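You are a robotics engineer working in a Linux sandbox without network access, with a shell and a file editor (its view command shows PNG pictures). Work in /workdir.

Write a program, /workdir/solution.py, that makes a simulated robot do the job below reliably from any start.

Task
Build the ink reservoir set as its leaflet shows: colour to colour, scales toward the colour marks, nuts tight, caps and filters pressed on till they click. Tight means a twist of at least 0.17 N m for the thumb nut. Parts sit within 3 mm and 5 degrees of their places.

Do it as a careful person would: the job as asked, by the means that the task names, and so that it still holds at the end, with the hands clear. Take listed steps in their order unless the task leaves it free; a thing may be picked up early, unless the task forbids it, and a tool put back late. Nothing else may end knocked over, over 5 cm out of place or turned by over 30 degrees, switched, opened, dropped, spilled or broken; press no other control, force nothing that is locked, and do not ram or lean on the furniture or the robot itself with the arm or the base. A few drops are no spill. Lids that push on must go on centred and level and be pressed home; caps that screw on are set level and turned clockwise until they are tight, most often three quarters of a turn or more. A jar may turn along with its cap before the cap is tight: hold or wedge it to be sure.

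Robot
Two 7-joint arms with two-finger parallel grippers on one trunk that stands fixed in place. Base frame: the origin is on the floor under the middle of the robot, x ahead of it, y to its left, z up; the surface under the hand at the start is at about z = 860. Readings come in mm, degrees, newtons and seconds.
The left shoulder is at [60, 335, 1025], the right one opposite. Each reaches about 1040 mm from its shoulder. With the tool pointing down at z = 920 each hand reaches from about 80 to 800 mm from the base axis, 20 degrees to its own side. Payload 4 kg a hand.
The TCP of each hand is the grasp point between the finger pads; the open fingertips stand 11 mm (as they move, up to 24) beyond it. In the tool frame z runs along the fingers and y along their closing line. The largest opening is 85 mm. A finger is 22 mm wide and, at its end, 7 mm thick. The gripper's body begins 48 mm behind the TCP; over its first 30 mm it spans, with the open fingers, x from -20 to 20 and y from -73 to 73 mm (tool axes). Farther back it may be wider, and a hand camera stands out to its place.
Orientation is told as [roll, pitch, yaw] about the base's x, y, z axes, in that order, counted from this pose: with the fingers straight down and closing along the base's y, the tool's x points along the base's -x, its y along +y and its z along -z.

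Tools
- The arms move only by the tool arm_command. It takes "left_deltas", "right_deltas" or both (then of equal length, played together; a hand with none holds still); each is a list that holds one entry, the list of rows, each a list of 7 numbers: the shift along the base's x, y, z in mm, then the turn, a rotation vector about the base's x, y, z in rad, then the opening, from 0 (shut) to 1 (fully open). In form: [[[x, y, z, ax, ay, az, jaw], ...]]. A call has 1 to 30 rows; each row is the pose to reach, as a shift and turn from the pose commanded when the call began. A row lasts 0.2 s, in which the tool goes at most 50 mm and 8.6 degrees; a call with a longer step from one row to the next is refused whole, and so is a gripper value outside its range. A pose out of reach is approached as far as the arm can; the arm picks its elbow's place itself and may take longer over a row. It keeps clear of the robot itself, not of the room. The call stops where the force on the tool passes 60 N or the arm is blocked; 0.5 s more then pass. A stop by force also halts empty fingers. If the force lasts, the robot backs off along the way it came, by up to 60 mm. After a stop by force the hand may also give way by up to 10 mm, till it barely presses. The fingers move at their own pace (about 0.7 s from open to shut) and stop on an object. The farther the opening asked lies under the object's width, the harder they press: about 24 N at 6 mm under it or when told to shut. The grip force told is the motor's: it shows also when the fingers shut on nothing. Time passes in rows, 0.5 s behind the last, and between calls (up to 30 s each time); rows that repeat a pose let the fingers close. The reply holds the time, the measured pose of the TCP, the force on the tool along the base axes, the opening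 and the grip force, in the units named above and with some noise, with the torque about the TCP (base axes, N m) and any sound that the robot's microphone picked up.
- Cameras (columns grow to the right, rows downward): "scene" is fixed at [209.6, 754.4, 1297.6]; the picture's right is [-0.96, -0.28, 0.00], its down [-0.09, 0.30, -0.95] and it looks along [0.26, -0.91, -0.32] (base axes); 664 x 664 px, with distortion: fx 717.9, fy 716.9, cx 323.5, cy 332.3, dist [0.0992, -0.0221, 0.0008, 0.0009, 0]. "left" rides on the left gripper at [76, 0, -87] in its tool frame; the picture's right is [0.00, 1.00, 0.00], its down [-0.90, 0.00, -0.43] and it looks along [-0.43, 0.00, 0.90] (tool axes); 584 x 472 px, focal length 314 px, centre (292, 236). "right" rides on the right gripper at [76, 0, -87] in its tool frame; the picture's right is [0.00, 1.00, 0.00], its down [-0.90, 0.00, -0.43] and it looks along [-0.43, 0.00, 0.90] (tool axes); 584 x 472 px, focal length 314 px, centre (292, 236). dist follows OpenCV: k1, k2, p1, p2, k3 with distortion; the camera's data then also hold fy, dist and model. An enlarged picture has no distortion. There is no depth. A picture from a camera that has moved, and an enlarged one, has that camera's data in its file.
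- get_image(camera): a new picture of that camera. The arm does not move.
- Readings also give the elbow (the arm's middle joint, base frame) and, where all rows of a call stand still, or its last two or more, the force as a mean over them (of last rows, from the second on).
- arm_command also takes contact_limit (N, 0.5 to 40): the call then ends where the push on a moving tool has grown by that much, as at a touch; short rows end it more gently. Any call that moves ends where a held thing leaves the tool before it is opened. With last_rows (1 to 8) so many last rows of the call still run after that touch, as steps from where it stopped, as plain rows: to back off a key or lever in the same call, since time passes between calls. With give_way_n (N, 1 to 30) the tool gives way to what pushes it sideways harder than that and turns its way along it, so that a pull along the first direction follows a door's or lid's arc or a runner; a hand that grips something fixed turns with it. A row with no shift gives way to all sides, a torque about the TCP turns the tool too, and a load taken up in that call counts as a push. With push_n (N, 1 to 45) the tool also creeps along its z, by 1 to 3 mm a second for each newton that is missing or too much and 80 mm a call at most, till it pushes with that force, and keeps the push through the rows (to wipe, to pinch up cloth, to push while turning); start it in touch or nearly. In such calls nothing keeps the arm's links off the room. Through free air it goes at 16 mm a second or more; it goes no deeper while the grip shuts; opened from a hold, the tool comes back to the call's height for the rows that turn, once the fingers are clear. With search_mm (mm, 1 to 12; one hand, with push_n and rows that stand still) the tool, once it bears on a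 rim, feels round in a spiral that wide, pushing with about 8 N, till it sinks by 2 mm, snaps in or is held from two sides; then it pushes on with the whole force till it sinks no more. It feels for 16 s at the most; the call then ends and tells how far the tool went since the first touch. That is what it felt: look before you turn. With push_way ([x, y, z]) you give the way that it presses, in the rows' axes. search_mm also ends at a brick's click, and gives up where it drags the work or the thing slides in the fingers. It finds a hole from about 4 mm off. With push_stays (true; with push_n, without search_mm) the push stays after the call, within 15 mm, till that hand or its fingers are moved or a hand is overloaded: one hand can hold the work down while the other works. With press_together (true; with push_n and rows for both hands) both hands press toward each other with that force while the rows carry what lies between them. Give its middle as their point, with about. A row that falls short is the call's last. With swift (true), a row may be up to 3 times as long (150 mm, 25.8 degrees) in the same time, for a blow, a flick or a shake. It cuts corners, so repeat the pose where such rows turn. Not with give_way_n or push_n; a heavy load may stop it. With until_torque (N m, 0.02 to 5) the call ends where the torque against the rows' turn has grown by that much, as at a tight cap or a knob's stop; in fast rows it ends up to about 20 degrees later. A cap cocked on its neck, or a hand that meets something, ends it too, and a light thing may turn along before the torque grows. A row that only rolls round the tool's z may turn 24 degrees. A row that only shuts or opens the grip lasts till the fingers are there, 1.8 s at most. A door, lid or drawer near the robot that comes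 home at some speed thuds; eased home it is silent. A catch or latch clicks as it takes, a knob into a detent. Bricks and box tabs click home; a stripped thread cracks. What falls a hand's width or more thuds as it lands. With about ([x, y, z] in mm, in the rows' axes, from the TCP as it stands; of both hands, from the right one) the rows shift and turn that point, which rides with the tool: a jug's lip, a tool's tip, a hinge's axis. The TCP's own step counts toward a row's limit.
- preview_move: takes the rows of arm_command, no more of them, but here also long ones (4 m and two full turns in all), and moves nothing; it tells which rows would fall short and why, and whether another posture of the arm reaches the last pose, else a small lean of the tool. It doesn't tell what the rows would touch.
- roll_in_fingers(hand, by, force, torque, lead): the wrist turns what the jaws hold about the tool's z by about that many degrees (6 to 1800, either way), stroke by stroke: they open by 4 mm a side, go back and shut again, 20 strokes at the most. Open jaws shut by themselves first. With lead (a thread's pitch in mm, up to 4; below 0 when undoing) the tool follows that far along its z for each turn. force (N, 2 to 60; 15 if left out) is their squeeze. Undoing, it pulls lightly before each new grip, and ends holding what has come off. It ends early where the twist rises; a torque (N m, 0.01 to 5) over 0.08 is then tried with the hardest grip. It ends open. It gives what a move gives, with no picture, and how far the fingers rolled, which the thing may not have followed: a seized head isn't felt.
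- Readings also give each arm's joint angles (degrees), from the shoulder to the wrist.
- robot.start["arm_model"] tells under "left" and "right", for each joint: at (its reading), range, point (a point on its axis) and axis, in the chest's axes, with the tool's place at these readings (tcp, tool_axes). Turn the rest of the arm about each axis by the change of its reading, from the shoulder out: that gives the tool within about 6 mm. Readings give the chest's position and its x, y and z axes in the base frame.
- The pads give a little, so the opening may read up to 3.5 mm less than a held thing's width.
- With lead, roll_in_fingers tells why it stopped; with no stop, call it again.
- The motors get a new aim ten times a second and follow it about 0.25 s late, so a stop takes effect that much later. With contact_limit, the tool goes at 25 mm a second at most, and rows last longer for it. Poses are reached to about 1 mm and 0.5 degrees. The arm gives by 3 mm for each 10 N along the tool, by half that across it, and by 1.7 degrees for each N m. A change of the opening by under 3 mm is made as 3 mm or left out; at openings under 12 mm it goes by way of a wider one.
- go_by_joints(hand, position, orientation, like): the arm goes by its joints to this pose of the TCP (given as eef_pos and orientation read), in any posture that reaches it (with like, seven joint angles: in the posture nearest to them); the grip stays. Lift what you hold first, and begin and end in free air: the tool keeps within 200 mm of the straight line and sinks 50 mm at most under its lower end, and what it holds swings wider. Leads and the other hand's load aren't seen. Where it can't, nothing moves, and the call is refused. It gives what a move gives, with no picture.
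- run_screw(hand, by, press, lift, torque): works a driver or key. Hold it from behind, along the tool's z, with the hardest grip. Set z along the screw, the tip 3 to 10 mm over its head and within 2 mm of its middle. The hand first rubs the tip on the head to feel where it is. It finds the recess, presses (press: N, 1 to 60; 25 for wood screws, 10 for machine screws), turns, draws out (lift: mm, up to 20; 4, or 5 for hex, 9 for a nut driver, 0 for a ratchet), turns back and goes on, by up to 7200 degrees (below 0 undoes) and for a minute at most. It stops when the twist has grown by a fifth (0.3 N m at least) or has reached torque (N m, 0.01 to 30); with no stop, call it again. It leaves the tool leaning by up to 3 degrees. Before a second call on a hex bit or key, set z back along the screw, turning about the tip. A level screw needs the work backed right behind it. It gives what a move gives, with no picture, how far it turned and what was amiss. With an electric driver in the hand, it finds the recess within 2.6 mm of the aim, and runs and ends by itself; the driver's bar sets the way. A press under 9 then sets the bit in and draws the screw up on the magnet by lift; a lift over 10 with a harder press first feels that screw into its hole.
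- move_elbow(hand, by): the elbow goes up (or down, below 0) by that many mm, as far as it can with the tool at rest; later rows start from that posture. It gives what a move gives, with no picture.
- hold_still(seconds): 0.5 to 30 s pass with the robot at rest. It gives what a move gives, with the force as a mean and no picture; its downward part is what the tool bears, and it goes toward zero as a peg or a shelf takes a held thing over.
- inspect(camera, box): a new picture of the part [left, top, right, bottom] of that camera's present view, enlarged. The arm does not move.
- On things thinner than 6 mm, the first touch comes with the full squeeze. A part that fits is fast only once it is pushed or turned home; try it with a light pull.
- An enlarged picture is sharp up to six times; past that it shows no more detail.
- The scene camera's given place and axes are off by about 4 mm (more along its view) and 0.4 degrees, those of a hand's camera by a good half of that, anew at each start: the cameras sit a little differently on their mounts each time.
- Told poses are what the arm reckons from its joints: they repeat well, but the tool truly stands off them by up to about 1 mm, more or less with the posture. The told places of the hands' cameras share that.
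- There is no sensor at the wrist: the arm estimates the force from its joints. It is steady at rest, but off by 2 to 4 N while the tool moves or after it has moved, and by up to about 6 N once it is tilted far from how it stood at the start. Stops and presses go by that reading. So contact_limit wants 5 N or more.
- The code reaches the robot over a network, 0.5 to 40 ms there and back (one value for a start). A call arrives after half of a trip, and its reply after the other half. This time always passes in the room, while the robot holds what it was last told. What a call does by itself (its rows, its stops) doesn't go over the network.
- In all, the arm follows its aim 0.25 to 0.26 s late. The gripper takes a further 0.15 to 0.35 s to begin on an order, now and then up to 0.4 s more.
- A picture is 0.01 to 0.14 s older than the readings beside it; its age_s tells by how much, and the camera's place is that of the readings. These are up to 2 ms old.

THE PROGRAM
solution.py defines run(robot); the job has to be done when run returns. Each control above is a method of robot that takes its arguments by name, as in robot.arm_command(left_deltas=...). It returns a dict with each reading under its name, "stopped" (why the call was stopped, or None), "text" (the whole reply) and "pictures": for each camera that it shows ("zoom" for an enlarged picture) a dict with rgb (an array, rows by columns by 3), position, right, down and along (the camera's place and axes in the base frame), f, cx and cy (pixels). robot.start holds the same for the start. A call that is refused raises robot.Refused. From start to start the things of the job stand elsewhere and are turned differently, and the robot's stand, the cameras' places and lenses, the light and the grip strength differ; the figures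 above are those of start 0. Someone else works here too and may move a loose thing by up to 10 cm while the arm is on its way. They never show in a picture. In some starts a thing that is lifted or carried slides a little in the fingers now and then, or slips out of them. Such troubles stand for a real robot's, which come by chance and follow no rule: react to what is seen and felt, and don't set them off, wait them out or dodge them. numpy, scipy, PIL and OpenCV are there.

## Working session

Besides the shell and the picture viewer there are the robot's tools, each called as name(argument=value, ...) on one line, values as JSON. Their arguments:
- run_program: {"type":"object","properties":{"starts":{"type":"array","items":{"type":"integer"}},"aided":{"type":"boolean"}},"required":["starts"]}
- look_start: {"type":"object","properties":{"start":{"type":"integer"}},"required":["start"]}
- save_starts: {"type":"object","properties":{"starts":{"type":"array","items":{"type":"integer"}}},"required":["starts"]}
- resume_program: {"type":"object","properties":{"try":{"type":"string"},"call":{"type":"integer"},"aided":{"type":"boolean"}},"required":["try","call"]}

Start 0 reads:
time_s: 0.0
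left_eef_pos: [433.0, 155.2, 1125.4]
left_orientation: [-0.1, 0.0, 0.0]
left_wrist_force: [0.0, 0.0, 0.0]
left_ft_torque: [0.0, 0.0, 0.0]
left_grip_width: 85.2
left_grip_force: 0.1
left_joint angles: [0.0, 16.5, -35.3, 75.6, 9.4, 90.8, 146.0]
left_elbow: [176.0, 337.1, 1429.0]
right_eef_pos: [413.2, -202.0, 1144.3]
right_orientation: [0.0, 0.0, 0.0]
right_wrist_force: [0.0, 0.0, 0.0]
right_ft_torque: [0.0, 0.0, 0.0]
right_grip_width: 85.2
right_grip_force: 0.1
right_joint angles: [-22.1, 14.8, -56.2, 78.0, 12.3, 93.5, 147.5]
right_elbow: [152.0, -376.0, 1432.8]
chest position: [0.1, 0.1, 1024.9]
chest axes: [[1.0, 0.0004, 0.0], [-0.0004, 1.0, 0.0], [0.0, 0.0, 1.0]]
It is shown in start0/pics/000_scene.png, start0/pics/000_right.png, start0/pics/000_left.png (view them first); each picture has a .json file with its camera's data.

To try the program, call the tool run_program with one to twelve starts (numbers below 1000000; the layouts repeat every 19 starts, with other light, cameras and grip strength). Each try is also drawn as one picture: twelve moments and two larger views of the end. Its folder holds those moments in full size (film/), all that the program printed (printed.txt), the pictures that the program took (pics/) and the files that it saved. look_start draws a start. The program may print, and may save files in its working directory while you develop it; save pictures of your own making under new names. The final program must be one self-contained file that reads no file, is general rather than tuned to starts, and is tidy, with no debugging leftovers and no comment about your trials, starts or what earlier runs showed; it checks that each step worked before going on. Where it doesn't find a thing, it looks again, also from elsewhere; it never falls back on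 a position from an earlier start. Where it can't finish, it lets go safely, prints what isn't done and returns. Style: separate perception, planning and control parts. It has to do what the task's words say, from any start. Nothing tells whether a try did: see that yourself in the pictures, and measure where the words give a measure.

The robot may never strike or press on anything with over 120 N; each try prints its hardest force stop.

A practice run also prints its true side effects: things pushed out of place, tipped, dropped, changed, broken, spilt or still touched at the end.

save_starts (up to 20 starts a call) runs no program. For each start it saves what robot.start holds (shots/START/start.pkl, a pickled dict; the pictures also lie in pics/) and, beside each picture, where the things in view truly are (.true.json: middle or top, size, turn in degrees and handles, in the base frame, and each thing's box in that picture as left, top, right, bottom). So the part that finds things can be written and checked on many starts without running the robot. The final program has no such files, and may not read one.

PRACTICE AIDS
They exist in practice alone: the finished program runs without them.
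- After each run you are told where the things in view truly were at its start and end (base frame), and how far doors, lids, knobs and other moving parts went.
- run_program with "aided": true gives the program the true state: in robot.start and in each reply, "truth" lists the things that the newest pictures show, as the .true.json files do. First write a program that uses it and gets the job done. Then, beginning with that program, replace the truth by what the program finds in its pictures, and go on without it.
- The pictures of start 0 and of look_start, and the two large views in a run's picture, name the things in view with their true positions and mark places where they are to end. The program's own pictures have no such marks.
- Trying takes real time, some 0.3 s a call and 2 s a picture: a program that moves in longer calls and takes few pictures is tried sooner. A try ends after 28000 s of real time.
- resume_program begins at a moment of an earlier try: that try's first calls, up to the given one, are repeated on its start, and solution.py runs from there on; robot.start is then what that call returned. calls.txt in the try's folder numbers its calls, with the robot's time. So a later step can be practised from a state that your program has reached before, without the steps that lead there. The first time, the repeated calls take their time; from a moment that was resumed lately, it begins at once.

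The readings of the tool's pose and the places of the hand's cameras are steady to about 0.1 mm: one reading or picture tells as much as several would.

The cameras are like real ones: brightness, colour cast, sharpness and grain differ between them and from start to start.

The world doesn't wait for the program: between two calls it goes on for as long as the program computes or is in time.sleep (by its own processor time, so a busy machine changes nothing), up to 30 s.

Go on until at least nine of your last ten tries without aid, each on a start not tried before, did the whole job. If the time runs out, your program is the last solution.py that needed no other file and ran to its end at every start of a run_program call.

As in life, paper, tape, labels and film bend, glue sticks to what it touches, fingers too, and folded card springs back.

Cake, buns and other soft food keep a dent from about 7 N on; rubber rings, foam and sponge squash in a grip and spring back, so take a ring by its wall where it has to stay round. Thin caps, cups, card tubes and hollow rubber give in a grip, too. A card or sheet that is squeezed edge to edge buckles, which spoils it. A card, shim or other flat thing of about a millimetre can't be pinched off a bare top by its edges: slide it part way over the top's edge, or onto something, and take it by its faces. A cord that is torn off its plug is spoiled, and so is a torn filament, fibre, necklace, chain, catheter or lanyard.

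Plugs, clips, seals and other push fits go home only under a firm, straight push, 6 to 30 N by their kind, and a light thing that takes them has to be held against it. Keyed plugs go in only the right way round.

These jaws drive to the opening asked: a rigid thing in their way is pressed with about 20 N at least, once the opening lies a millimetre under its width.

```bash
cd /workdir; ls -laR . | head -50; cat start0/pics/*.json; nproc; free -g; python3 -c "import cv2, numpy, scipy; print(cv2.__version__, numpy.__version__, scipy.__version__)"
```

```text
.:
total 16
drwxr-xr-x  4 agent agent 4096 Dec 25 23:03 .
drwxr-xr-x 22 root  root  4096 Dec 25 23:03 ..
drwxr-xr-x  2 agent agent 4096 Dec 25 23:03 pics
drwxr-xr-x  3 agent agent 4096 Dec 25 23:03 start0

./pics:
total 8
drwxr-xr-x 2 agent agent 4096 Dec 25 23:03 .
drwxr-xr-x 4 agent agent 4096 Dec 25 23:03 ..

./start0:
total 12
drwxr-xr-x 3 agent agent 4096 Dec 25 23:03 .
drwxr-xr-x 4 agent agent 4096 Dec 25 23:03 ..
drwxr-xr-x 2 agent agent 4096 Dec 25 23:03 pics

./start0/pics:
total 1372
drwxr-xr-x 2 agent agent   4096 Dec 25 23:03 .
drwxr-xr-x 3 agent agent   4096 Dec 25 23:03 ..
-rw-r--r-- 1 agent agent    194 Jan  1  1970 000_left.json
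-rw-r--r-- 1 agent agent 379915 Jan  1  1970 000_left.png
-rw-r--r-- 1 agent agent    195 Jan  1  1970 000_right.json
-rw-r--r-- 1 agent agent 354741 Jan  1  1970 000_right.png
-rw-r--r-- 1 agent agent    274 Jan  1  1970 000_scene.json
-rw-r--r-- 1 agent agent 644534 Jan  1  1970 000_scene.png
{"position": [356.7, 156.1, 1212.4], "right": [-0.001, 1.0, -0.0028], "down": [0.9026, 0.0021, 0.4304], "along": [0.4304, -0.0021, -0.9026], "f": 314.1, "cx": 292.0, "cy": 236.0, "age_s": 0.131}{"position": [336.9, -201.8, 1231.5], "right": [0.0002, 1.0, -0.0018], "down": [0.9024, 0.0006, 0.4311], "along": [0.4311, -0.0018, -0.9024], "f": 314.1, "cx": 292.0, "cy": 236.0, "age_s": 0.136}{"position": [209.6, 754.4, 1297.6], "right": [-0.9614, -0.2751, 0.0], "down": [-0.0869, 0.3037, -0.9488], "along": [0.261, -0.9122, -0.3158], "f": 717.9, "cx": 323.5, "cy": 332.3, "fy": 716.9, "dist": [0.0992, -0.0221, 0.0008, 0.0009, 0], "model": "radial", "age_s": 0.109}2
               total        used        free      shared  buff/cache   available
Mem:               3           0           3           0           0           3
Swap:              0           0           0
4.12.0 2.3.5 1.16.1
```

View /workdir/start0/pics/000_scene.png

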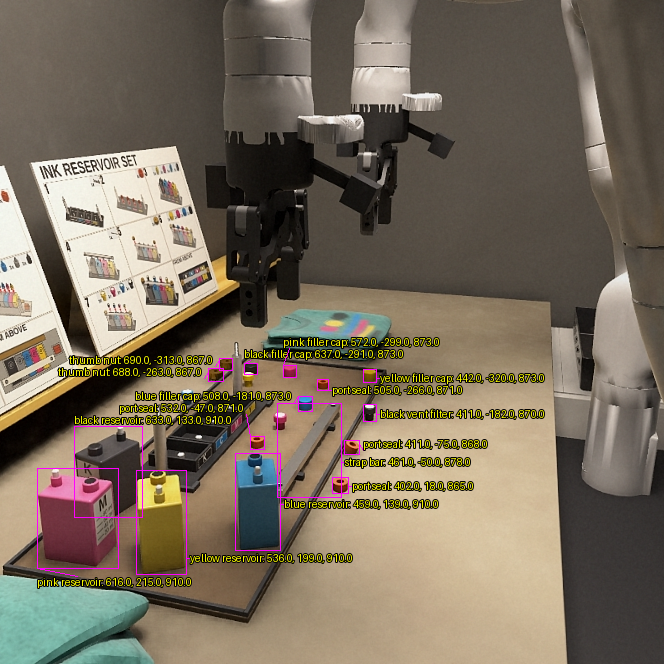

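View /workdir/start0/pics/000_right.png

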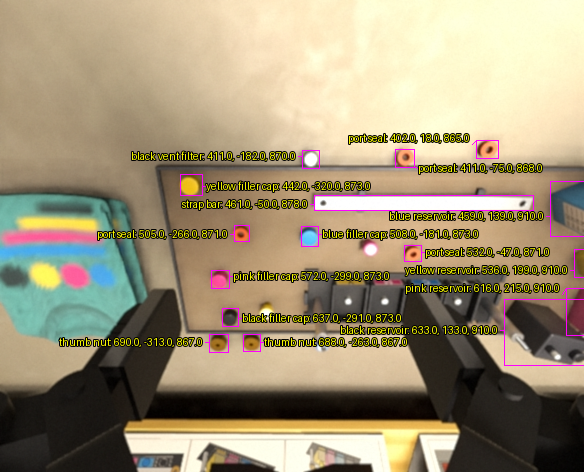

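View /workdir/start0/pics/000_left.png

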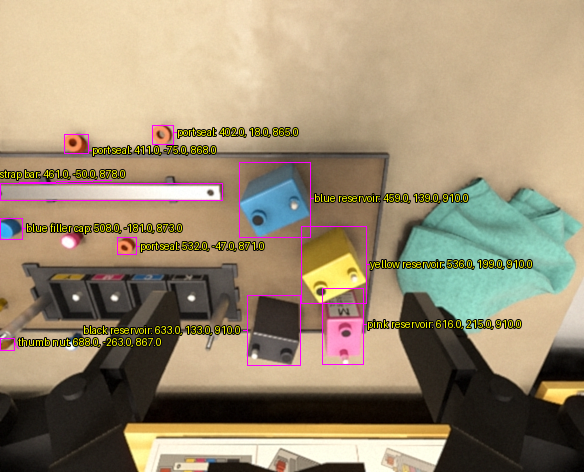

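save_starts(starts=[0,1,2,3,4,5,6,7,8,9,10,11,12,13,14,15,16,17,18])

```text
shots/0: start.pkl, pics/000_scene.true.json, pics/000_right.true.json, pics/000_left.true.json
shots/1: start.pkl, pics/000_scene.true.json, pics/000_right.true.json, pics/000_left.true.json
shots/2: start.pkl, pics/000_scene.true.json, pics/000_right.true.json, pics/000_left.true.json
shots/3: start.pkl, pics/000_scene.true.json, pics/000_right.true.json, pics/000_left.true.json
shots/4: start.pkl, pics/000_scene.true.json, pics/000_right.true.json, pics/000_left.true.json
shots/5: start.pkl, pics/000_scene.true.json, pics/000_right.true.json, pics/000_left.true.json
shots/6: start.pkl, pics/000_scene.true.json, pics/000_right.true.json, pics/000_left.true.json
shots/7: start.pkl, pics/000_scene.true.json, pics/000_right.true.json, pics/000_left.true.json
shots/8: start.pkl, pics/000_scene.true.json, pics/000_right.true.json, pics/000_left.true.json
shots/9: start.pkl, pics/000_scene.true.json, pics/000_right.true.json, pics/000_left.true.json
shots/10: start.pkl, pics/000_scene.true.json, pics/000_right.true.json, pics/000_left.true.json
shots/11: start.pkl, pics/000_scene.true.json, pics/000_right.true.json, pics/000_left.true.json
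shots/12: start.pkl, pics/000_scene.true.json, pics/000_right.true.json, pics/000_left.true.json
shots/13: start.pkl, pics/000_scene.true.json, pics/000_right.true.json, pics/000_left.true.json
shots/14: start.pkl, pics/000_scene.true.json, pics/000_right.true.json, pics/000_left.true.json
shots/15: start.pkl, pics/000_scene.true.json, pics/000_right.true.json, pics/000_left.true.json
shots/16: start.pkl, pics/000_scene.true.json, pics/000_right.true.json, pics/000_left.true.json
shots/17: start.pkl, pics/000_scene.true.json, pics/000_right.true.json, pics/000_left.true.json
shots/18: start.pkl, pics/000_scene.true.json, pics/000_right.true.json, pics/000_left.true.json
```

```bash
cd /workdir; ls shots/0 shots/0/pics; python3 -c "
import json,pickle
for c in ['scene','left','right']:
    d=json.load(open(f'shots/0/pics/000_{c}.true.json'))
    print(c)
    if isinstance(d,dict):
        for k,v in d.items(): print(k, v if not isinstance(v,list) else '')
        for k,v in d.items():
            if isinstance(v,list):
                for x in v: print(x)
    else:
        for x in d: print(x)
s=pickle.load(open('shots/0/start.pkl','rb'))
for k,v in s.items():
    if k!='pictures': print(k,':',v)
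print({k:(v if k!='rgb' else v.shape) for k,v in s['pictures']['left'].items()})
"
```

```text
shots/0:
pics
start.pkl

shots/0/pics:
000_left.json
000_left.png
000_left.true.json
000_right.json
000_right.png
000_right.true.json
000_scene.json
000_scene.png
000_scene.true.json
scene
time_s 0.0
things 
{'name': 'port seal', 'centre': [402.0, 18.0, 865.0], 'size': [18.0, 17.0, 10.0], 'yaw': -92.0, 'tilt': 0, 'foot_top_z': [860.0, 870.0], 'box': [332, 477, 348, 493]}
{'name': 'black reservoir', 'centre': [633.0, 133.0, 910.0], 'size': [40.0, 56.0, 88.0], 'yaw': 165.0, 'tilt': 0, 'foot_top_z': [866.0, 954.0], 'box': [74, 426, 142, 517]}
{'name': 'port seal', 'centre': [411.0, -75.0, 868.0], 'size': [18.0, 17.0, 10.0], 'yaw': -106.0, 'tilt': 20, 'foot_top_z': [859.0, 876.0], 'box': [344, 440, 359, 454]}
{'name': 'blue reservoir', 'centre': [459.0, 139.0, 910.0], 'size': [40.0, 56.0, 88.0], 'yaw': 26.0, 'tilt': 0, 'foot_top_z': [866.0, 954.0], 'box': [235, 453, 280, 550]}
{'name': 'port seal', 'centre': [532.0, -47.0, 871.0], 'size': [18.0, 17.0, 10.0], 'yaw': -104.0, 'tilt': 0, 'foot_top_z': [866.0, 876.0], 'box': [250, 436, 264, 449]}
{'name': 'pink reservoir', 'centre': [616.0, 215.0, 910.0], 'size': [40.0, 56.0, 88.0], 'yaw': -88.0, 'tilt': 0, 'foot_top_z': [866.0, 954.0], 'box': [37, 468, 118, 568]}
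{'name': 'port seal', 'centre': [505.0, -266.0, 871.0], 'size': [18.0, 17.0, 10.0], 'yaw': -104.0, 'tilt': 0, 'foot_top_z': [866.0, 876.0], 'box': [317, 379, 328, 390]}
{'name': 'yellow reservoir', 'centre': [536.0, 199.0, 910.0], 'size': [40.0, 56.0, 88.0], 'yaw': 31.0, 'tilt': 0, 'foot_top_z': [866.0, 954.0], 'box': [136, 470, 186, 574]}
{'name': 'strap bar', 'centre': [461.0, -50.0, 878.0], 'size': [252.0, 16.0, 8.0], 'yaw': -90.0, 'tilt': 0, 'foot_top_z': [874.0, 882.0], 'box': [277, 403, 341, 497]}
{'name': 'thumb nut', 'centre': [690.0, -313.0, 867.0], 'size': [24.0, 24.0, 14.0], 'yaw': -104.0, 'tilt': 0, 'foot_top_z': [860.0, 874.0], 'box': [219, 358, 232, 370]}
{'name': 'thumb nut', 'centre': [688.0, -263.0, 867.0], 'size': [24.0, 24.0, 14.0], 'yaw': -62.0, 'tilt': 0, 'foot_top_z': [860.0, 874.0], 'box': [208, 368, 223, 381]}
{'name': 'black filler cap', 'centre': [637.0, -291.0, 873.0], 'size': [21.0, 21.0, 14.0], 'yaw': 162.0, 'tilt': 0, 'foot_top_z': [866.0, 880.0], 'box': [244, 363, 257, 374]}
{'name': 'blue filler cap', 'centre': [508.0, -181.0, 873.0], 'size': [21.0, 21.0, 14.0], 'yaw': -35.0, 'tilt': 0, 'foot_top_z': [866.0, 880.0], 'box': [298, 396, 312, 411]}
{'name': 'pink filler cap', 'centre': [572.0, -299.0, 873.0], 'size': [21.0, 21.0, 14.0], 'yaw': 170.0, 'tilt': 0, 'foot_top_z': [866.0, 880.0], 'box': [283, 365, 296, 377]}
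{'name': 'yellow filler cap', 'centre': [442.0, -320.0, 873.0], 'size': [21.0, 21.0, 14.0], 'yaw': -103.0, 'tilt': 0, 'foot_top_z': [866.0, 880.0], 'box': [363, 369, 376, 382]}
{'name': 'black vent filter', 'centre': [411.0, -182.0, 870.0], 'size': [18.0, 18.0, 20.0], 'yaw': -23.0, 'tilt': 0, 'foot_top_z': [860.0, 880.0], 'box': [363, 404, 376, 421]}
left
time_s 0.0
things 
{'name': 'port seal', 'centre': [402.0, 18.0, 865.0], 'size': [18.0, 17.0, 10.0], 'yaw': -92.0, 'tilt': 0, 'foot_top_z': [860.0, 870.0], 'box': [152, 125, 173, 144]}
{'name': 'black reservoir', 'centre': [633.0, 133.0, 910.0], 'size': [40.0, 56.0, 88.0], 'yaw': 165.0, 'tilt': 0, 'foot_top_z': [866.0, 954.0], 'box': [247, 295, 300, 365]}
{'name': 'port seal', 'centre': [411.0, -75.0, 868.0], 'size': [18.0, 17.0, 10.0], 'yaw': -106.0, 'tilt': 20, 'foot_top_z': [859.0, 876.0], 'box': [64, 134, 88, 153]}
{'name': 'blue reservoir', 'centre': [459.0, 139.0, 910.0], 'size': [40.0, 56.0, 88.0], 'yaw': 26.0, 'tilt': 0, 'foot_top_z': [866.0, 954.0], 'box': [239, 162, 310, 237]}
{'name': 'port seal', 'centre': [532.0, -47.0, 871.0], 'size': [18.0, 17.0, 10.0], 'yaw': -104.0, 'tilt': 0, 'foot_top_z': [866.0, 876.0], 'box': [117, 237, 136, 254]}
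{'name': 'pink reservoir', 'centre': [616.0, 215.0, 910.0], 'size': [40.0, 56.0, 88.0], 'yaw': -88.0, 'tilt': 0, 'foot_top_z': [866.0, 954.0], 'box': [322, 288, 363, 364]}
{'name': 'port seal', 'centre': [505.0, -266.0, 871.0], 'size': [18.0, 17.0, 10.0], 'yaw': -104.0, 'tilt': 0, 'foot_top_z': [866.0, 876.0]}
{'name': 'yellow reservoir', 'centre': [536.0, 199.0, 910.0], 'size': [40.0, 56.0, 88.0], 'yaw': 31.0, 'tilt': 0, 'foot_top_z': [866.0, 954.0], 'box': [301, 226, 366, 303]}
{'name': 'strap bar', 'centre': [461.0, -50.0, 878.0], 'size': [252.0, 16.0, 8.0], 'yaw': -90.0, 'tilt': 0, 'foot_top_z': [874.0, 882.0], 'box': [0, 183, 222, 200]}
{'name': 'thumb nut', 'centre': [690.0, -313.0, 867.0], 'size': [24.0, 24.0, 14.0], 'yaw': -104.0, 'tilt': 0, 'foot_top_z': [860.0, 874.0]}
{'name': 'thumb nut', 'centre': [688.0, -263.0, 867.0], 'size': [24.0, 24.0, 14.0], 'yaw': -62.0, 'tilt': 0, 'foot_top_z': [860.0, 874.0], 'box': [0, 338, 14, 350]}
{'name': 'black filler cap', 'centre': [637.0, -291.0, 873.0], 'size': [21.0, 21.0, 14.0], 'yaw': 162.0, 'tilt': 0, 'foot_top_z': [866.0, 880.0]}
{'name': 'blue filler cap', 'centre': [508.0, -181.0, 873.0], 'size': [21.0, 21.0, 14.0], 'yaw': -35.0, 'tilt': 0, 'foot_top_z': [866.0, 880.0], 'box': [0, 218, 22, 239]}
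{'name': 'pink filler cap', 'centre': [572.0, -299.0, 873.0], 'size': [21.0, 21.0, 14.0], 'yaw': 170.0, 'tilt': 0, 'foot_top_z': [866.0, 880.0]}
{'name': 'yellow filler cap', 'centre': [442.0, -320.0, 873.0], 'size': [21.0, 21.0, 14.0], 'yaw': -103.0, 'tilt': 0, 'foot_top_z': [866.0, 880.0]}
{'name': 'black vent filter', 'centre': [411.0, -182.0, 870.0], 'size': [18.0, 18.0, 20.0], 'yaw': -23.0, 'tilt': 0, 'foot_top_z': [860.0, 880.0]}
right
time_s 0.0
things 
{'name': 'port seal', 'centre': [402.0, 18.0, 865.0], 'size': [18.0, 17.0, 10.0], 'yaw': -92.0, 'tilt': 0, 'foot_top_z': [860.0, 870.0], 'box': [476, 140, 498, 158]}
{'name': 'black reservoir', 'centre': [633.0, 133.0, 910.0], 'size': [40.0, 56.0, 88.0], 'yaw': 165.0, 'tilt': 0, 'foot_top_z': [866.0, 954.0], 'box': [504, 299, 584, 365]}
{'name': 'port seal', 'centre': [411.0, -75.0, 868.0], 'size': [18.0, 17.0, 10.0], 'yaw': -106.0, 'tilt': 20, 'foot_top_z': [859.0, 876.0], 'box': [395, 149, 414, 167]}
{'name': 'blue reservoir', 'centre': [459.0, 139.0, 910.0], 'size': [40.0, 56.0, 88.0], 'yaw': 26.0, 'tilt': 0, 'foot_top_z': [866.0, 954.0], 'box': [550, 181, 584, 236]}
{'name': 'port seal', 'centre': [532.0, -47.0, 871.0], 'size': [18.0, 17.0, 10.0], 'yaw': -104.0, 'tilt': 0, 'foot_top_z': [866.0, 876.0], 'box': [404, 245, 421, 261]}
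{'name': 'pink reservoir', 'centre': [616.0, 215.0, 910.0], 'size': [40.0, 56.0, 88.0], 'yaw': -88.0, 'tilt': 0, 'foot_top_z': [866.0, 954.0], 'box': [566, 288, 584, 335]}
{'name': 'port seal', 'centre': [505.0, -266.0, 871.0], 'size': [18.0, 17.0, 10.0], 'yaw': -104.0, 'tilt': 0, 'foot_top_z': [866.0, 876.0], 'box': [234, 225, 249, 241]}
{'name': 'yellow reservoir', 'centre': [536.0, 199.0, 910.0], 'size': [40.0, 56.0, 88.0], 'yaw': 31.0, 'tilt': 0, 'foot_top_z': [866.0, 954.0], 'box': [574, 249, 584, 277]}
{'name': 'strap bar', 'centre': [461.0, -50.0, 878.0], 'size': [252.0, 16.0, 8.0], 'yaw': -90.0, 'tilt': 0, 'foot_top_z': [874.0, 882.0], 'box': [314, 195, 533, 210]}
{'name': 'thumb nut', 'centre': [690.0, -313.0, 867.0], 'size': [24.0, 24.0, 14.0], 'yaw': -104.0, 'tilt': 0, 'foot_top_z': [860.0, 874.0], 'box': [209, 334, 228, 352]}
{'name': 'thumb nut', 'centre': [688.0, -263.0, 867.0], 'size': [24.0, 24.0, 14.0], 'yaw': -62.0, 'tilt': 0, 'foot_top_z': [860.0, 874.0], 'box': [243, 334, 260, 351]}
{'name': 'black filler cap', 'centre': [637.0, -291.0, 873.0], 'size': [21.0, 21.0, 14.0], 'yaw': 162.0, 'tilt': 0, 'foot_top_z': [866.0, 880.0], 'box': [222, 308, 238, 326]}
{'name': 'blue filler cap', 'centre': [508.0, -181.0, 873.0], 'size': [21.0, 21.0, 14.0], 'yaw': -35.0, 'tilt': 0, 'foot_top_z': [866.0, 880.0], 'box': [301, 226, 318, 246]}
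{'name': 'pink filler cap', 'centre': [572.0, -299.0, 873.0], 'size': [21.0, 21.0, 14.0], 'yaw': 170.0, 'tilt': 0, 'foot_top_z': [866.0, 880.0], 'box': [211, 270, 229, 288]}
{'name': 'yellow filler cap', 'centre': [442.0, -320.0, 873.0], 'size': [21.0, 21.0, 14.0], 'yaw': -103.0, 'tilt': 0, 'foot_top_z': [866.0, 880.0], 'box': [180, 174, 202, 195]}
{'name': 'black vent filter', 'centre': [411.0, -182.0, 870.0], 'size': [18.0, 18.0, 20.0], 'yaw': -23.0, 'tilt': 0, 'foot_top_z': [860.0, 880.0], 'box': [302, 150, 319, 168]}
stopped : None
text : time_s: 0.0
left_eef_pos: [433.0, 155.2, 1125.4]
left_orientation: [-0.1, 0.0, 0.0]
left_wrist_force: [0.0, 0.0, 0.0]
left_ft_torque: [0.0, 0.0, 0.0]
left_grip_width: 85.2
left_grip_force: 0.1
left_joint angles: [0.0, 16.5, -35.3, 75.6, 9.4, 90.8, 146.0]
left_elbow: [176.0, 337.1, 1429.0]
right_eef_pos: [413.2, -202.0, 1144.3]
right_orientation: [0.0, 0.0, 0.0]
right_wrist_force: [0.0, 0.0, 0.0]
right_ft_torque: [0.0, 0.0, 0.0]
right_grip_width: 85.2
right_grip_force: 0.1
right_joint angles: [-22.1, 14.8, -56.2, 78.0, 12.3, 93.5, 147.5]
right_elbow: [152.0, -376.0, 1432.8]
chest position: [0.1, 0.1, 1024.9]
chest axes: [[1.0, 0.0004, 0.0], [-0.0004, 1.0, 0.0], [0.0, 0.0, 1.0]]
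time_s : 0.0
left_eef_pos : [433.0, 155.2, 1125.4]
left_orientation : [-0.1, 0.0, 0.0]
left_wrist_force : [0.0, 0.0, 0.0]
left_ft_torque : [0.0, 0.0, 0.0]
left_grip_width : 85.2
left_grip_force : 0.1
left_joint angles : [0.0, 16.5, -35.3, 75.6, 9.4, 90.8, 146.0]
left_elbow : [176.0, 337.1, 1429.0]
right_eef_pos : [413.2, -202.0, 1144.3]
right_orientation : [0.0, 0.0, 0.0]
right_wrist_force : [0.0, 0.0, 0.0]
right_ft_torque : [0.0, 0.0, 0.0]
right_grip_width : 85.2
right_grip_force : 0.1
right_joint angles : [-22.1, 14.8, -56.2, 78.0, 12.3, 93.5, 147.5]
right_elbow : [152.0, -376.0, 1432.8]
chest position : [0.1, 0.1, 1024.9]
chest axes : [[1.0, 0.0004, 0.0], [-0.0004, 1.0, 0.0], [0.0, 0.0, 1.0]]
arm_model : {'left': {'at': [-0.05, 16.51, -35.3, 75.55, 9.4, 90.81, 145.99], 'range': [[-175.0, 175.0], [-126.0, 126.0], [-175.0, 175.0], [2.0, 145.0], [-175.0, 175.0], [-117.0, 117.0], [-175.0, 175.0]], 'point': [[60.0, 330.0, -128.4], [60.0, 335.4, 0.0], [119.8, 341.8, 201.7], [176.0, 336.6, 404.5], [345.3, 214.9, 408.6], [433.0, 155.6, 410.1], [432.9, 155.3, 242.7]], 'axis': [[0.0, 0.0, -1.0], [-0.0009, 1.0, 0.0], [0.2841, 0.0002, 0.9588], [0.5534, 0.8166, -0.1642], [0.8291, -0.5589, 0.0147], [0.559, 0.8292, -0.001], [0.0, -0.0012, -1.0]], 'slides': [False, False, False, False, False, False, False], 'tcp': [432.9, 155.1, 100.6], 'tool_axes': [[-1.0, -0.0004, 0.0], [-0.0004, 1.0, -0.0012], [0.0, -0.0012, -1.0]]}, 'right': {'at': [-22.11, 14.79, -56.23, 78.03, 12.3, 93.51, 147.49], 'range': [[-175.0, 175.0], [-126.0, 126.0], [-175.0, 175.0], [2.0, 145.0], [-175.0, 175.0], [-117.0, 117.0], [-175.0, 175.0]], 'point': [[60.0, -330.0, -128.4], [58.0, -335.0, 0.0], [105.3, -361.1, 203.4], [151.6, -376.1, 408.2], [323.8, -259.2, 422.4], [412.9, -202.4, 429.0], [412.9, -202.2, 261.5]],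 'axis': [[0.0, 0.0, 1.0], [0.3764, 0.9265, 0.0], [-0.2364, 0.0961, -0.9669], [-0.5355, 0.8175, 0.2121], [-0.8422, -0.5356, -0.0618], [-0.5366, 0.8438, -0.0004], [-0.0008, 0.0, 1.0]], 'slides': [False, False, False, False, False, False, False], 'tcp': [413.0, -202.2, 119.5], 'tool_axes': [[-1.0, 0.0009, -0.0008], [0.0009, 1.0, 0.0], [0.0008, 0.0, -1.0]]}}
{'position': array([ 356.7,  156.1, 1212.4]), 'right': array([-0.001 ,  1.    , -0.0028]), 'down': array([0.9026, 0.0021, 0.4304]), 'along': array([ 0.4304, -0.0021, -0.9026]), 'f': 314.1, 'cx': 292.0, 'cy': 236.0, 'age_s': 0.131, 'rgb': (472, 584, 3)}
```

```bash
cd /workdir; mkdir -p dev; cat > dev/sheet.py <<'E'
import sys,cv2,numpy as np
def sheet(paths,out,cols=3,scale=1.0):
    ims=[cv2.imread(p) if isinstance(p,str) else p for p in paths]
    ims=[cv2.resize(i,None,fx=scale,fy=scale,interpolation=cv2.INTER_AREA if scale<1 else cv2.INTER_CUBIC) for i in ims]
    h=max(i.shape[0] for i in ims); w=max(i.shape[1] for i in ims)
    rows=(len(ims)+cols-1)//cols
    S=np.zeros((rows*h,cols*w,3),np.uint8)
    for k,i in enumerate(ims):
        S[(k//cols)*h:(k//cols)*h+i.shape[0],(k%cols)*w:(k%cols)*w+i.shape[1]]=i
    cv2.imwrite(out,S)
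if __name__=='__main__':
    sheet(sys.argv[4:],sys.argv[1],int(sys.argv[2]),float(sys.argv[3]))
E
python3 dev/sheet.py /tmp/a.png 3 0.9 shots/{1,2,3,4,5,6}/pics/000_scene.png
cat > solution.py <<'E'
import numpy as np, cv2
from scipy.spatial.transform import Rotation as Rot
def run(robot):
    def save(n,p): cv2.imwrite(n+'.png',p['rgb'][:,:,::-1])
    r=robot.inspect(camera='scene',box=[0,130,230,360]); print(r['text']); print(r['pictures'].keys(), r['pictures']['zoom']['rgb'].shape)
    print({k:v for k,v in r['pictures']['zoom'].items() if k!='rgb'})
    n=8
    rows=lambda d,rv:[[[d[0]*k/n,d[1]*k/n,d[2]*k/n,rv[0]*k/n,rv[1]*k/n,rv[2]*k/n,1.0] for k in range(1,n+1)]]
    r=robot.arm_command(left_deltas=rows([200,0,-20],[0,-0.8,0]),right_deltas=rows([220,50,-40],[0,-0.8,0]))
    print(r['text']); print(r.keys(), r.get('pictures',{}).keys())
    for c in ['left','right']:
        r=robot.get_image(camera=c)
        print(r['text'])
        robot.inspect(camera=c,box=[146,60,438,296])
E
```

```text
(no output)
```

View /tmp/a.png

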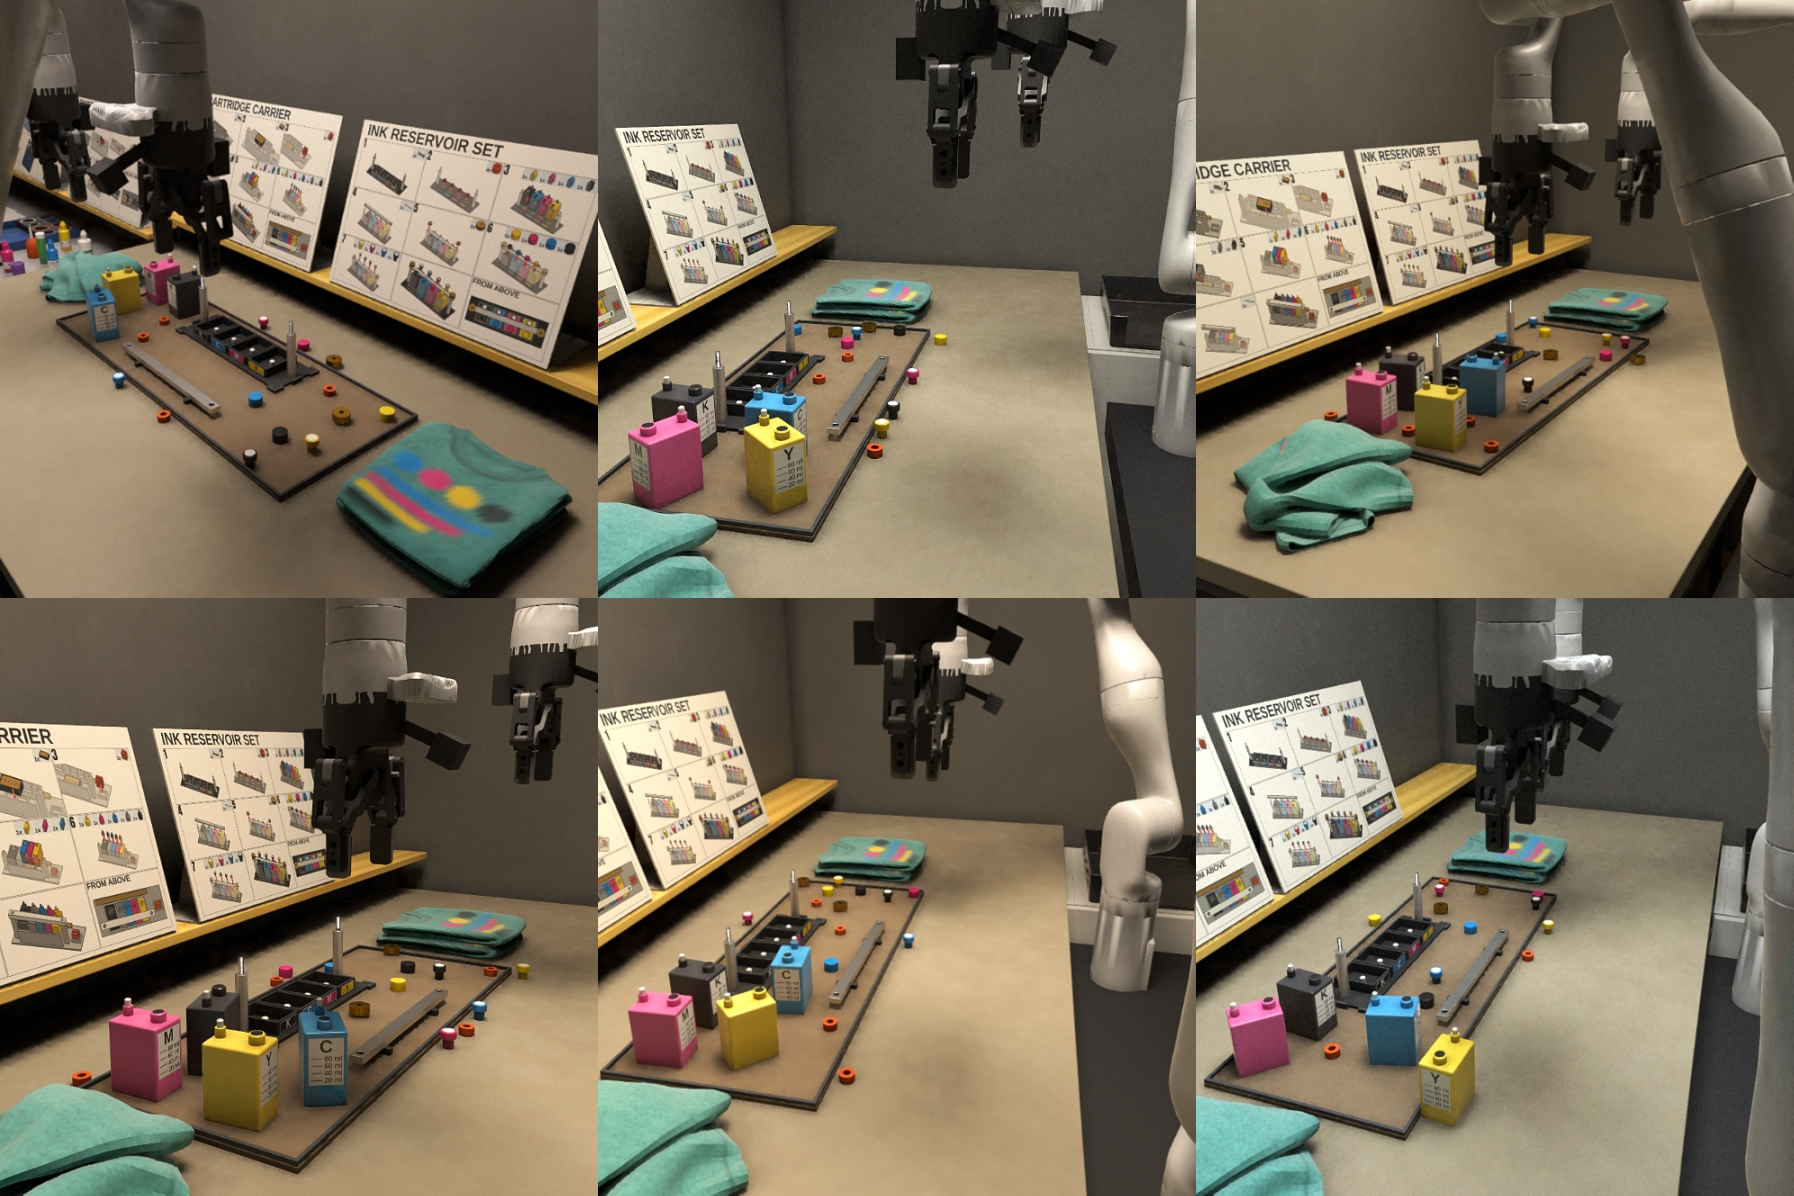

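run_program(starts=[0], aided=true)

```text
start 0: the program ran to its end; ended at 3 s after 6 calls; force stops 0; side effects: none; picture: runs/002_start0/film.png
truly, at the start (base frame, mm): port seal middle [402.0, 18.0, 865.0], turned -92.0 degrees; black reservoir middle [633.0, 133.0, 910.0], turned 165.0 degrees; port seal middle [411.0, -75.0, 868.0], turned -106.0 degrees; blue reservoir middle [459.0, 139.0, 910.0], turned 26.0 degrees; port seal middle [532.0, -47.0, 871.0], turned -104.0 degrees; pink reservoir middle [616.0, 215.0, 910.0], turned -88.0 degrees; port seal middle [505.0, -266.0, 871.0], turned -104.0 degrees; yellow reservoir middle [536.0, 199.0, 910.0], turned 31.0 degrees; strap bar middle [461.0, -50.0, 878.0], turned -90.0 degrees; thumb nut middle [690.0, -313.0, 867.0], turned -104.0 degrees; thumb nut middle [688.0, -263.0, 867.0], turned -62.0 degrees; black filler cap middle [637.0, -291.0, 873.0], turned 162.0 degrees; blue filler cap middle [508.0, -181.0, 873.0], turned -35.0 degrees; pink filler cap middle [572.0, -299.0, 873.0], turned 170.0 degrees; yellow filler cap middle [442.0, -320.0, 873.0], turned -103.0 degrees; black vent filter middle [411.0, -182.0, 870.0], turned -23.0 degrees
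truly, at the end (base frame, mm): port seal middle [402.0, 18.0, 865.0], turned -92.0 degrees; black reservoir middle [633.0, 133.0, 910.0], turned 165.0 degrees; port seal middle [411.0, -75.0, 868.0], turned -106.0 degrees; blue reservoir middle [459.0, 139.0, 910.0], turned 26.0 degrees; port seal middle [532.0, -47.0, 871.0], turned -104.0 degrees; pink reservoir middle [616.0, 215.0, 910.0], turned -88.0 degrees; port seal middle [505.0, -266.0, 871.0], turned -104.0 degrees; yellow reservoir middle [536.0, 199.0, 910.0], turned 31.0 degrees; strap bar middle [461.0, -50.0, 878.0], turned -90.0 degrees; thumb nut middle [690.0, -313.0, 867.0], turned -104.0 degrees; thumb nut middle [688.0, -263.0, 867.0], turned -62.0 degrees; black filler cap middle [637.0, -291.0, 873.0], turned 162.0 degrees; blue filler cap middle [508.0, -181.0, 873.0], turned -35.0 degrees; pink filler cap middle [572.0, -299.0, 873.0], turned 170.0 degrees; yellow filler cap middle [442.0, -320.0, 873.0], turned -103.0 degrees; black vent filter middle [411.0, -182.0, 870.0], turned -23.0 degrees
2.90 times; it has an f, cx and cy of its own
dict_keys(['zoom']) (664, 664, 3)
{'position': array([ 209.6,  754.4, 1297.6]), 'right': array([-0.9614, -0.2751,  0.    ]), 'down': array([-0.0869,  0.3037, -0.9488]), 'along': array([ 0.261 , -0.9122, -0.3158]), 'f': 2085.1, 'cx': 928.2, 'cy': 583.5, 'age_s': 0.122}
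time_s: 2.4
left_eef_pos: [633.2, 154.9, 1106.0]
left_orientation: [-0.1, -45.6, 0.2]
left_wrist_force: [-1.9, -0.1, -4.1]
left_ft_torque: [-0.11, -0.94, -0.06]
left_grip_width: 85.2
left_grip_force: 0.2
left_joint angles: [7.5, 15.4, -24.2, 96.3, 47.7, 36.6, 120.4]
left_elbow: [169.0, 321.9, 1430.9]
right_eef_pos: [633.0, -151.7, 1104.2]
right_orientation: [0.0, -45.7, -0.2]
right_wrist_force: [0.5, -0.1, 0.5]
right_ft_torque: [0.19, -0.17, -0.19]
right_grip_width: 85.2
right_grip_force: 0.1
right_joint angles: [-3.8, 18.3, -40.7, 96.1, 56.9, 41.2, 113.3]
right_elbow: [187.9, -344.9, 1425.0]
left joints allow a turn about the tool's z of: [60.0, -360.0]
right joints allow a turn about the tool's z of: [360.0, -70.0]
chest position: [0.1, 0.1, 1024.9]
chest axes: [[1.0, 0.0, 0.0], [0.0, 1.0, 0.0], [0.0, 0.0, 1.0]]
dict_keys(['stopped', 'text', 'time_s', 'left_eef_pos', 'left_orientation', 'left_wrist_force', 'left_ft_torque', 'left_grip_width', 'left_grip_force', 'left_joint angles', 'left_elbow', 'right_eef_pos', 'right_orientation', 'right_wrist_force', 'right_ft_torque', 'right_grip_width', 'right_grip_force', 'right_joint angles', 'right_elbow', "left joints allow a turn about the tool's z of", "right joints allow a turn about the tool's z of", 'chest position', 'chest axes', 'truth', 'pictures']) dict_keys([])
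taken
taken
```

```bash
cd /workdir; ls -R runs/002_start0 | head -50; cat runs/002_start0/calls.txt; python3 dev/sheet.py /tmp/a.png 3 1 runs/002_start0/pics/00[1-9]*.png
```

```text
runs/002_start0:
calls.txt
film
film.png
pics
printed.txt
solution.py

runs/002_start0/film:
00_0s.png
01_0s.png
02_0s.png
03_0s.png
04_0s.png
05_0s.png
06_3s.png
07_3s.png
08_3s.png
09_3s.png
10_3s.png
11_3s.png

runs/002_start0/pics:
000_left.json
000_left.png
000_right.json
000_right.png
000_scene.json
000_scene.png
001_zoom.json
001_zoom.png
003_left.json
003_left.png
004_zoom.json
004_zoom.png
005_right.json
005_right.png
006_zoom.json
006_zoom.png
1 0.1 s inspect
2 2.4 s arm_command
3 2.4 s get_image
4 2.5 s inspect
5 2.5 s get_image
6 2.6 s inspect
```

View /tmp/a.png

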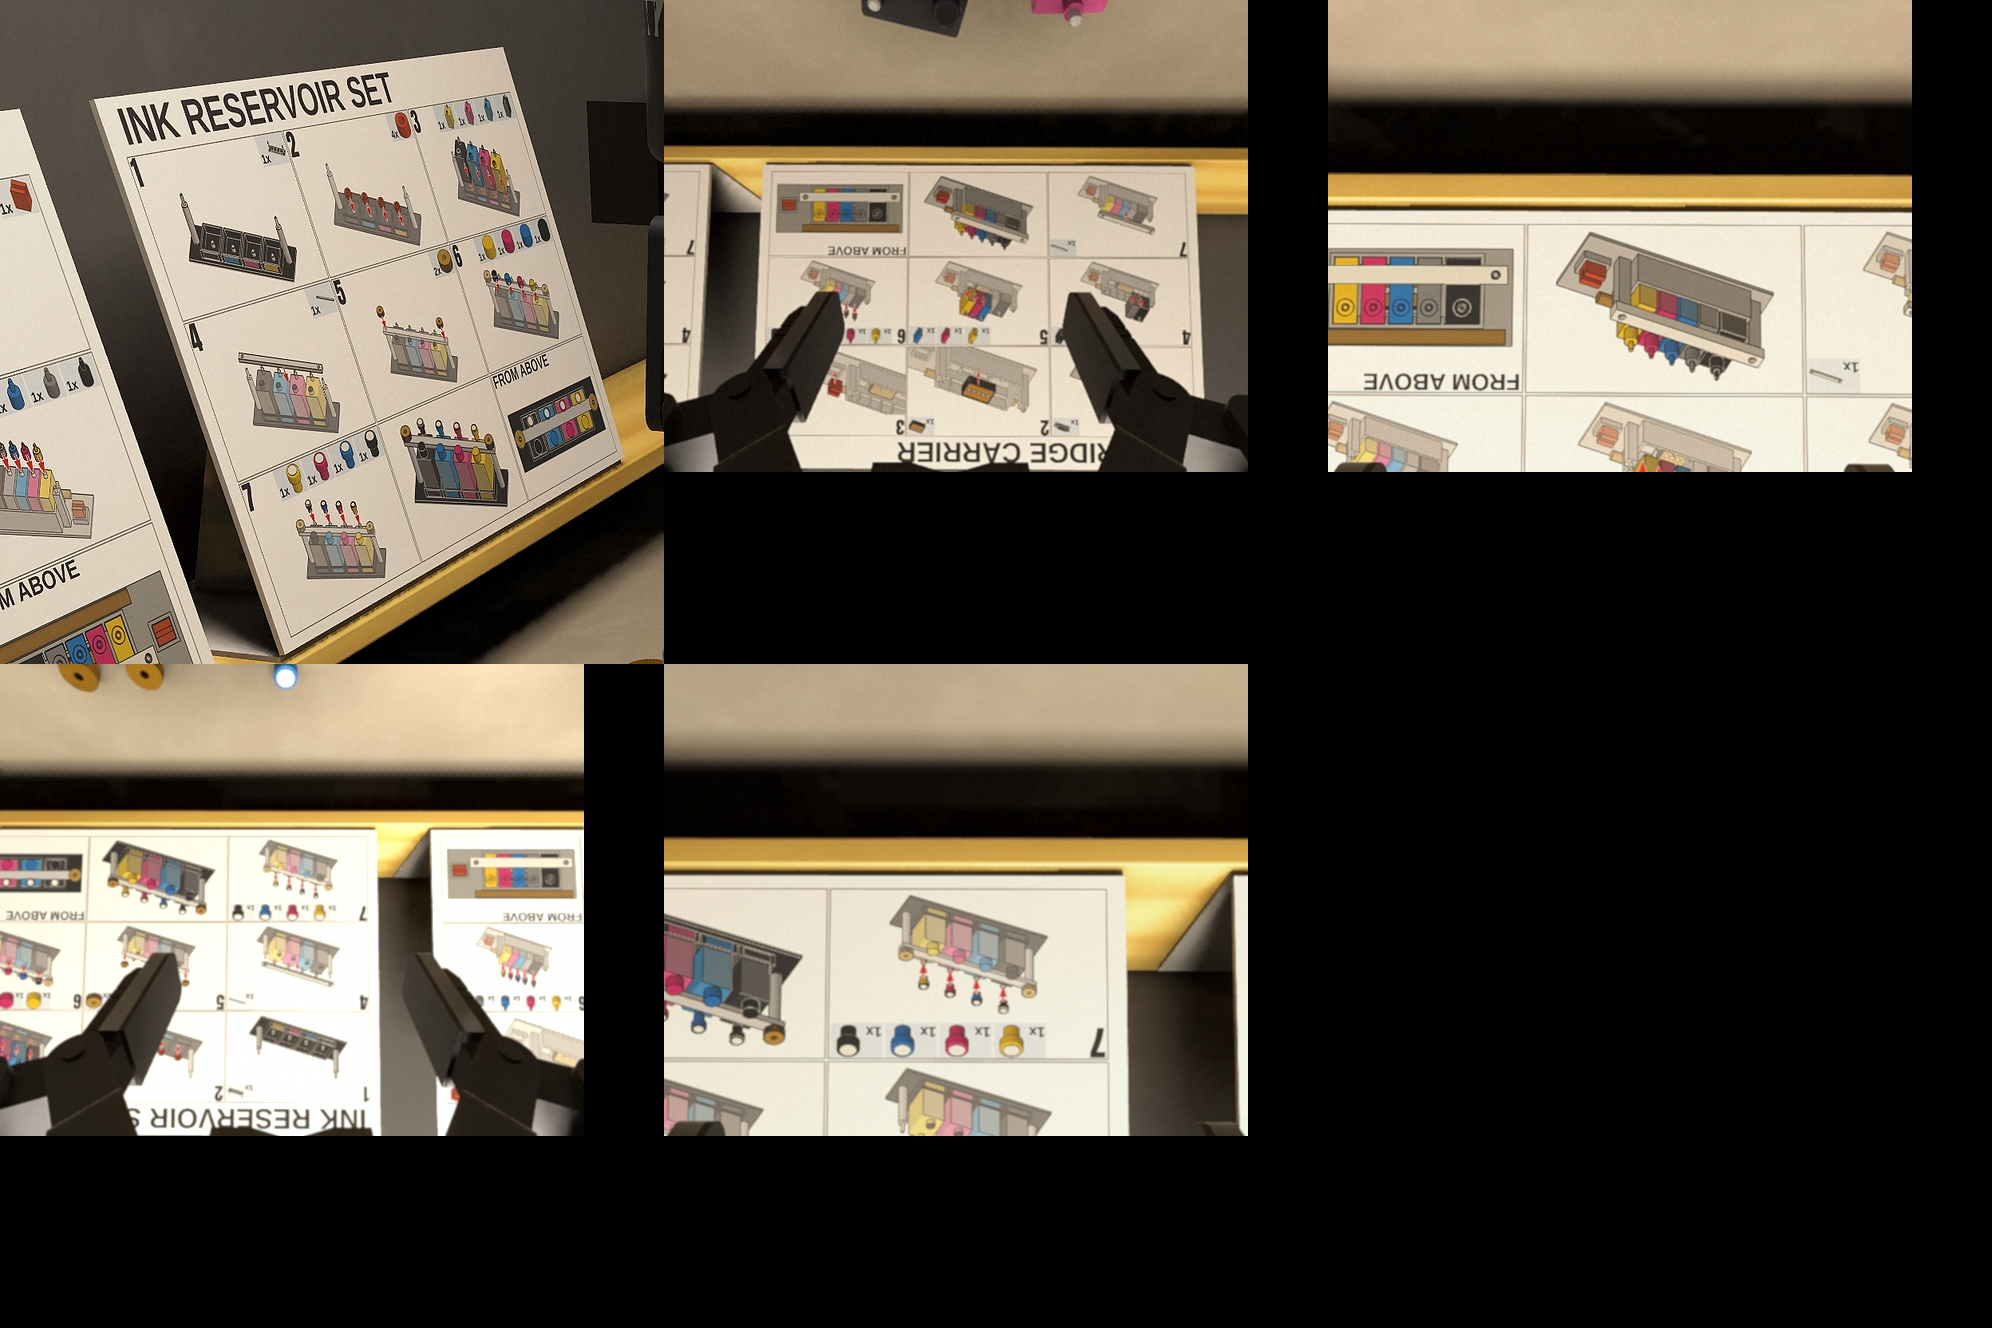

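```bash
cd /workdir; cat > solution.py <<'E'
import numpy as np, cv2, pickle
from scipy.spatial.transform import Rotation as Rot
R0=np.diag([-1.,1,-1])
def run(robot):
    st={'r':robot.start}
    cmd={h:[np.array(robot.start[h+'_eef_pos']),Rot.from_euler('xyz',robot.start[h+'_orientation'],degrees=True)] for h in ['left','right']}
    def move(h,p,rpy,jaw=1.0):
        R=Rot.from_euler('xyz',rpy,degrees=True)
        d=np.array(p)-cmd[h][0]; rv=(R*cmd[h][1].inv()).as_rotvec()
        n=int(max(np.linalg.norm(d)/40,np.degrees(np.linalg.norm(rv))/8))+1
        rows=[[*(d*k/n),*(rv*k/n),jaw] for k in range(1,n+1)]
        r=robot.arm_command(**{h+'_deltas':[np.array(rows).tolist()]})
        cmd[h]=[np.array(p,float),R]
        print(h,p,rpy,r[h+'_eef_pos'],r[h+'_orientation'],r['stopped'],r[h+'_joint angles'],r[h+" joints allow a turn about the tool's z of"])
        return r
    move('right',[660,-290,1150],[0,-45,0])
    r=robot.get_image(camera='right')
    print([t['name'] for t in r.get('truth',[])] if isinstance(r.get('truth'),list) else r.get('truth'))
    for y in (130,215,300):
        for x in (140,290):
            robot.inspect(camera='right',box=[x,y,x+160,y+129])
    move('right',[500,-300,1150],[0,0,0])
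    move('left',[560,-40,1060],[0,0,0])
    r=robot.get_image(camera='left')
    for t in r['truth']: print(t)
    robot.inspect(camera='left',box=[150,120,434,350])
    move('left',[660,-40,1060],[0,0,0])
    r=robot.get_image(camera='left')
    for t in r['truth']: print(t)
    robot.inspect(camera='left',box=[130,50,300,187])
    robot.inspect(camera='left',box=[280,50,450,187])
    move('left',[560,170,1060],[0,0,0])
    r=robot.get_image(camera='left')
    robot.inspect(camera='left',box=[150,50,434,280])
E
python3 dev/sheet.py /tmp/a.png 4 0.85 shots/{0,1,2,3,4,5,6,7}/pics/000_{right,left}.png
```

```text
(no output)
```

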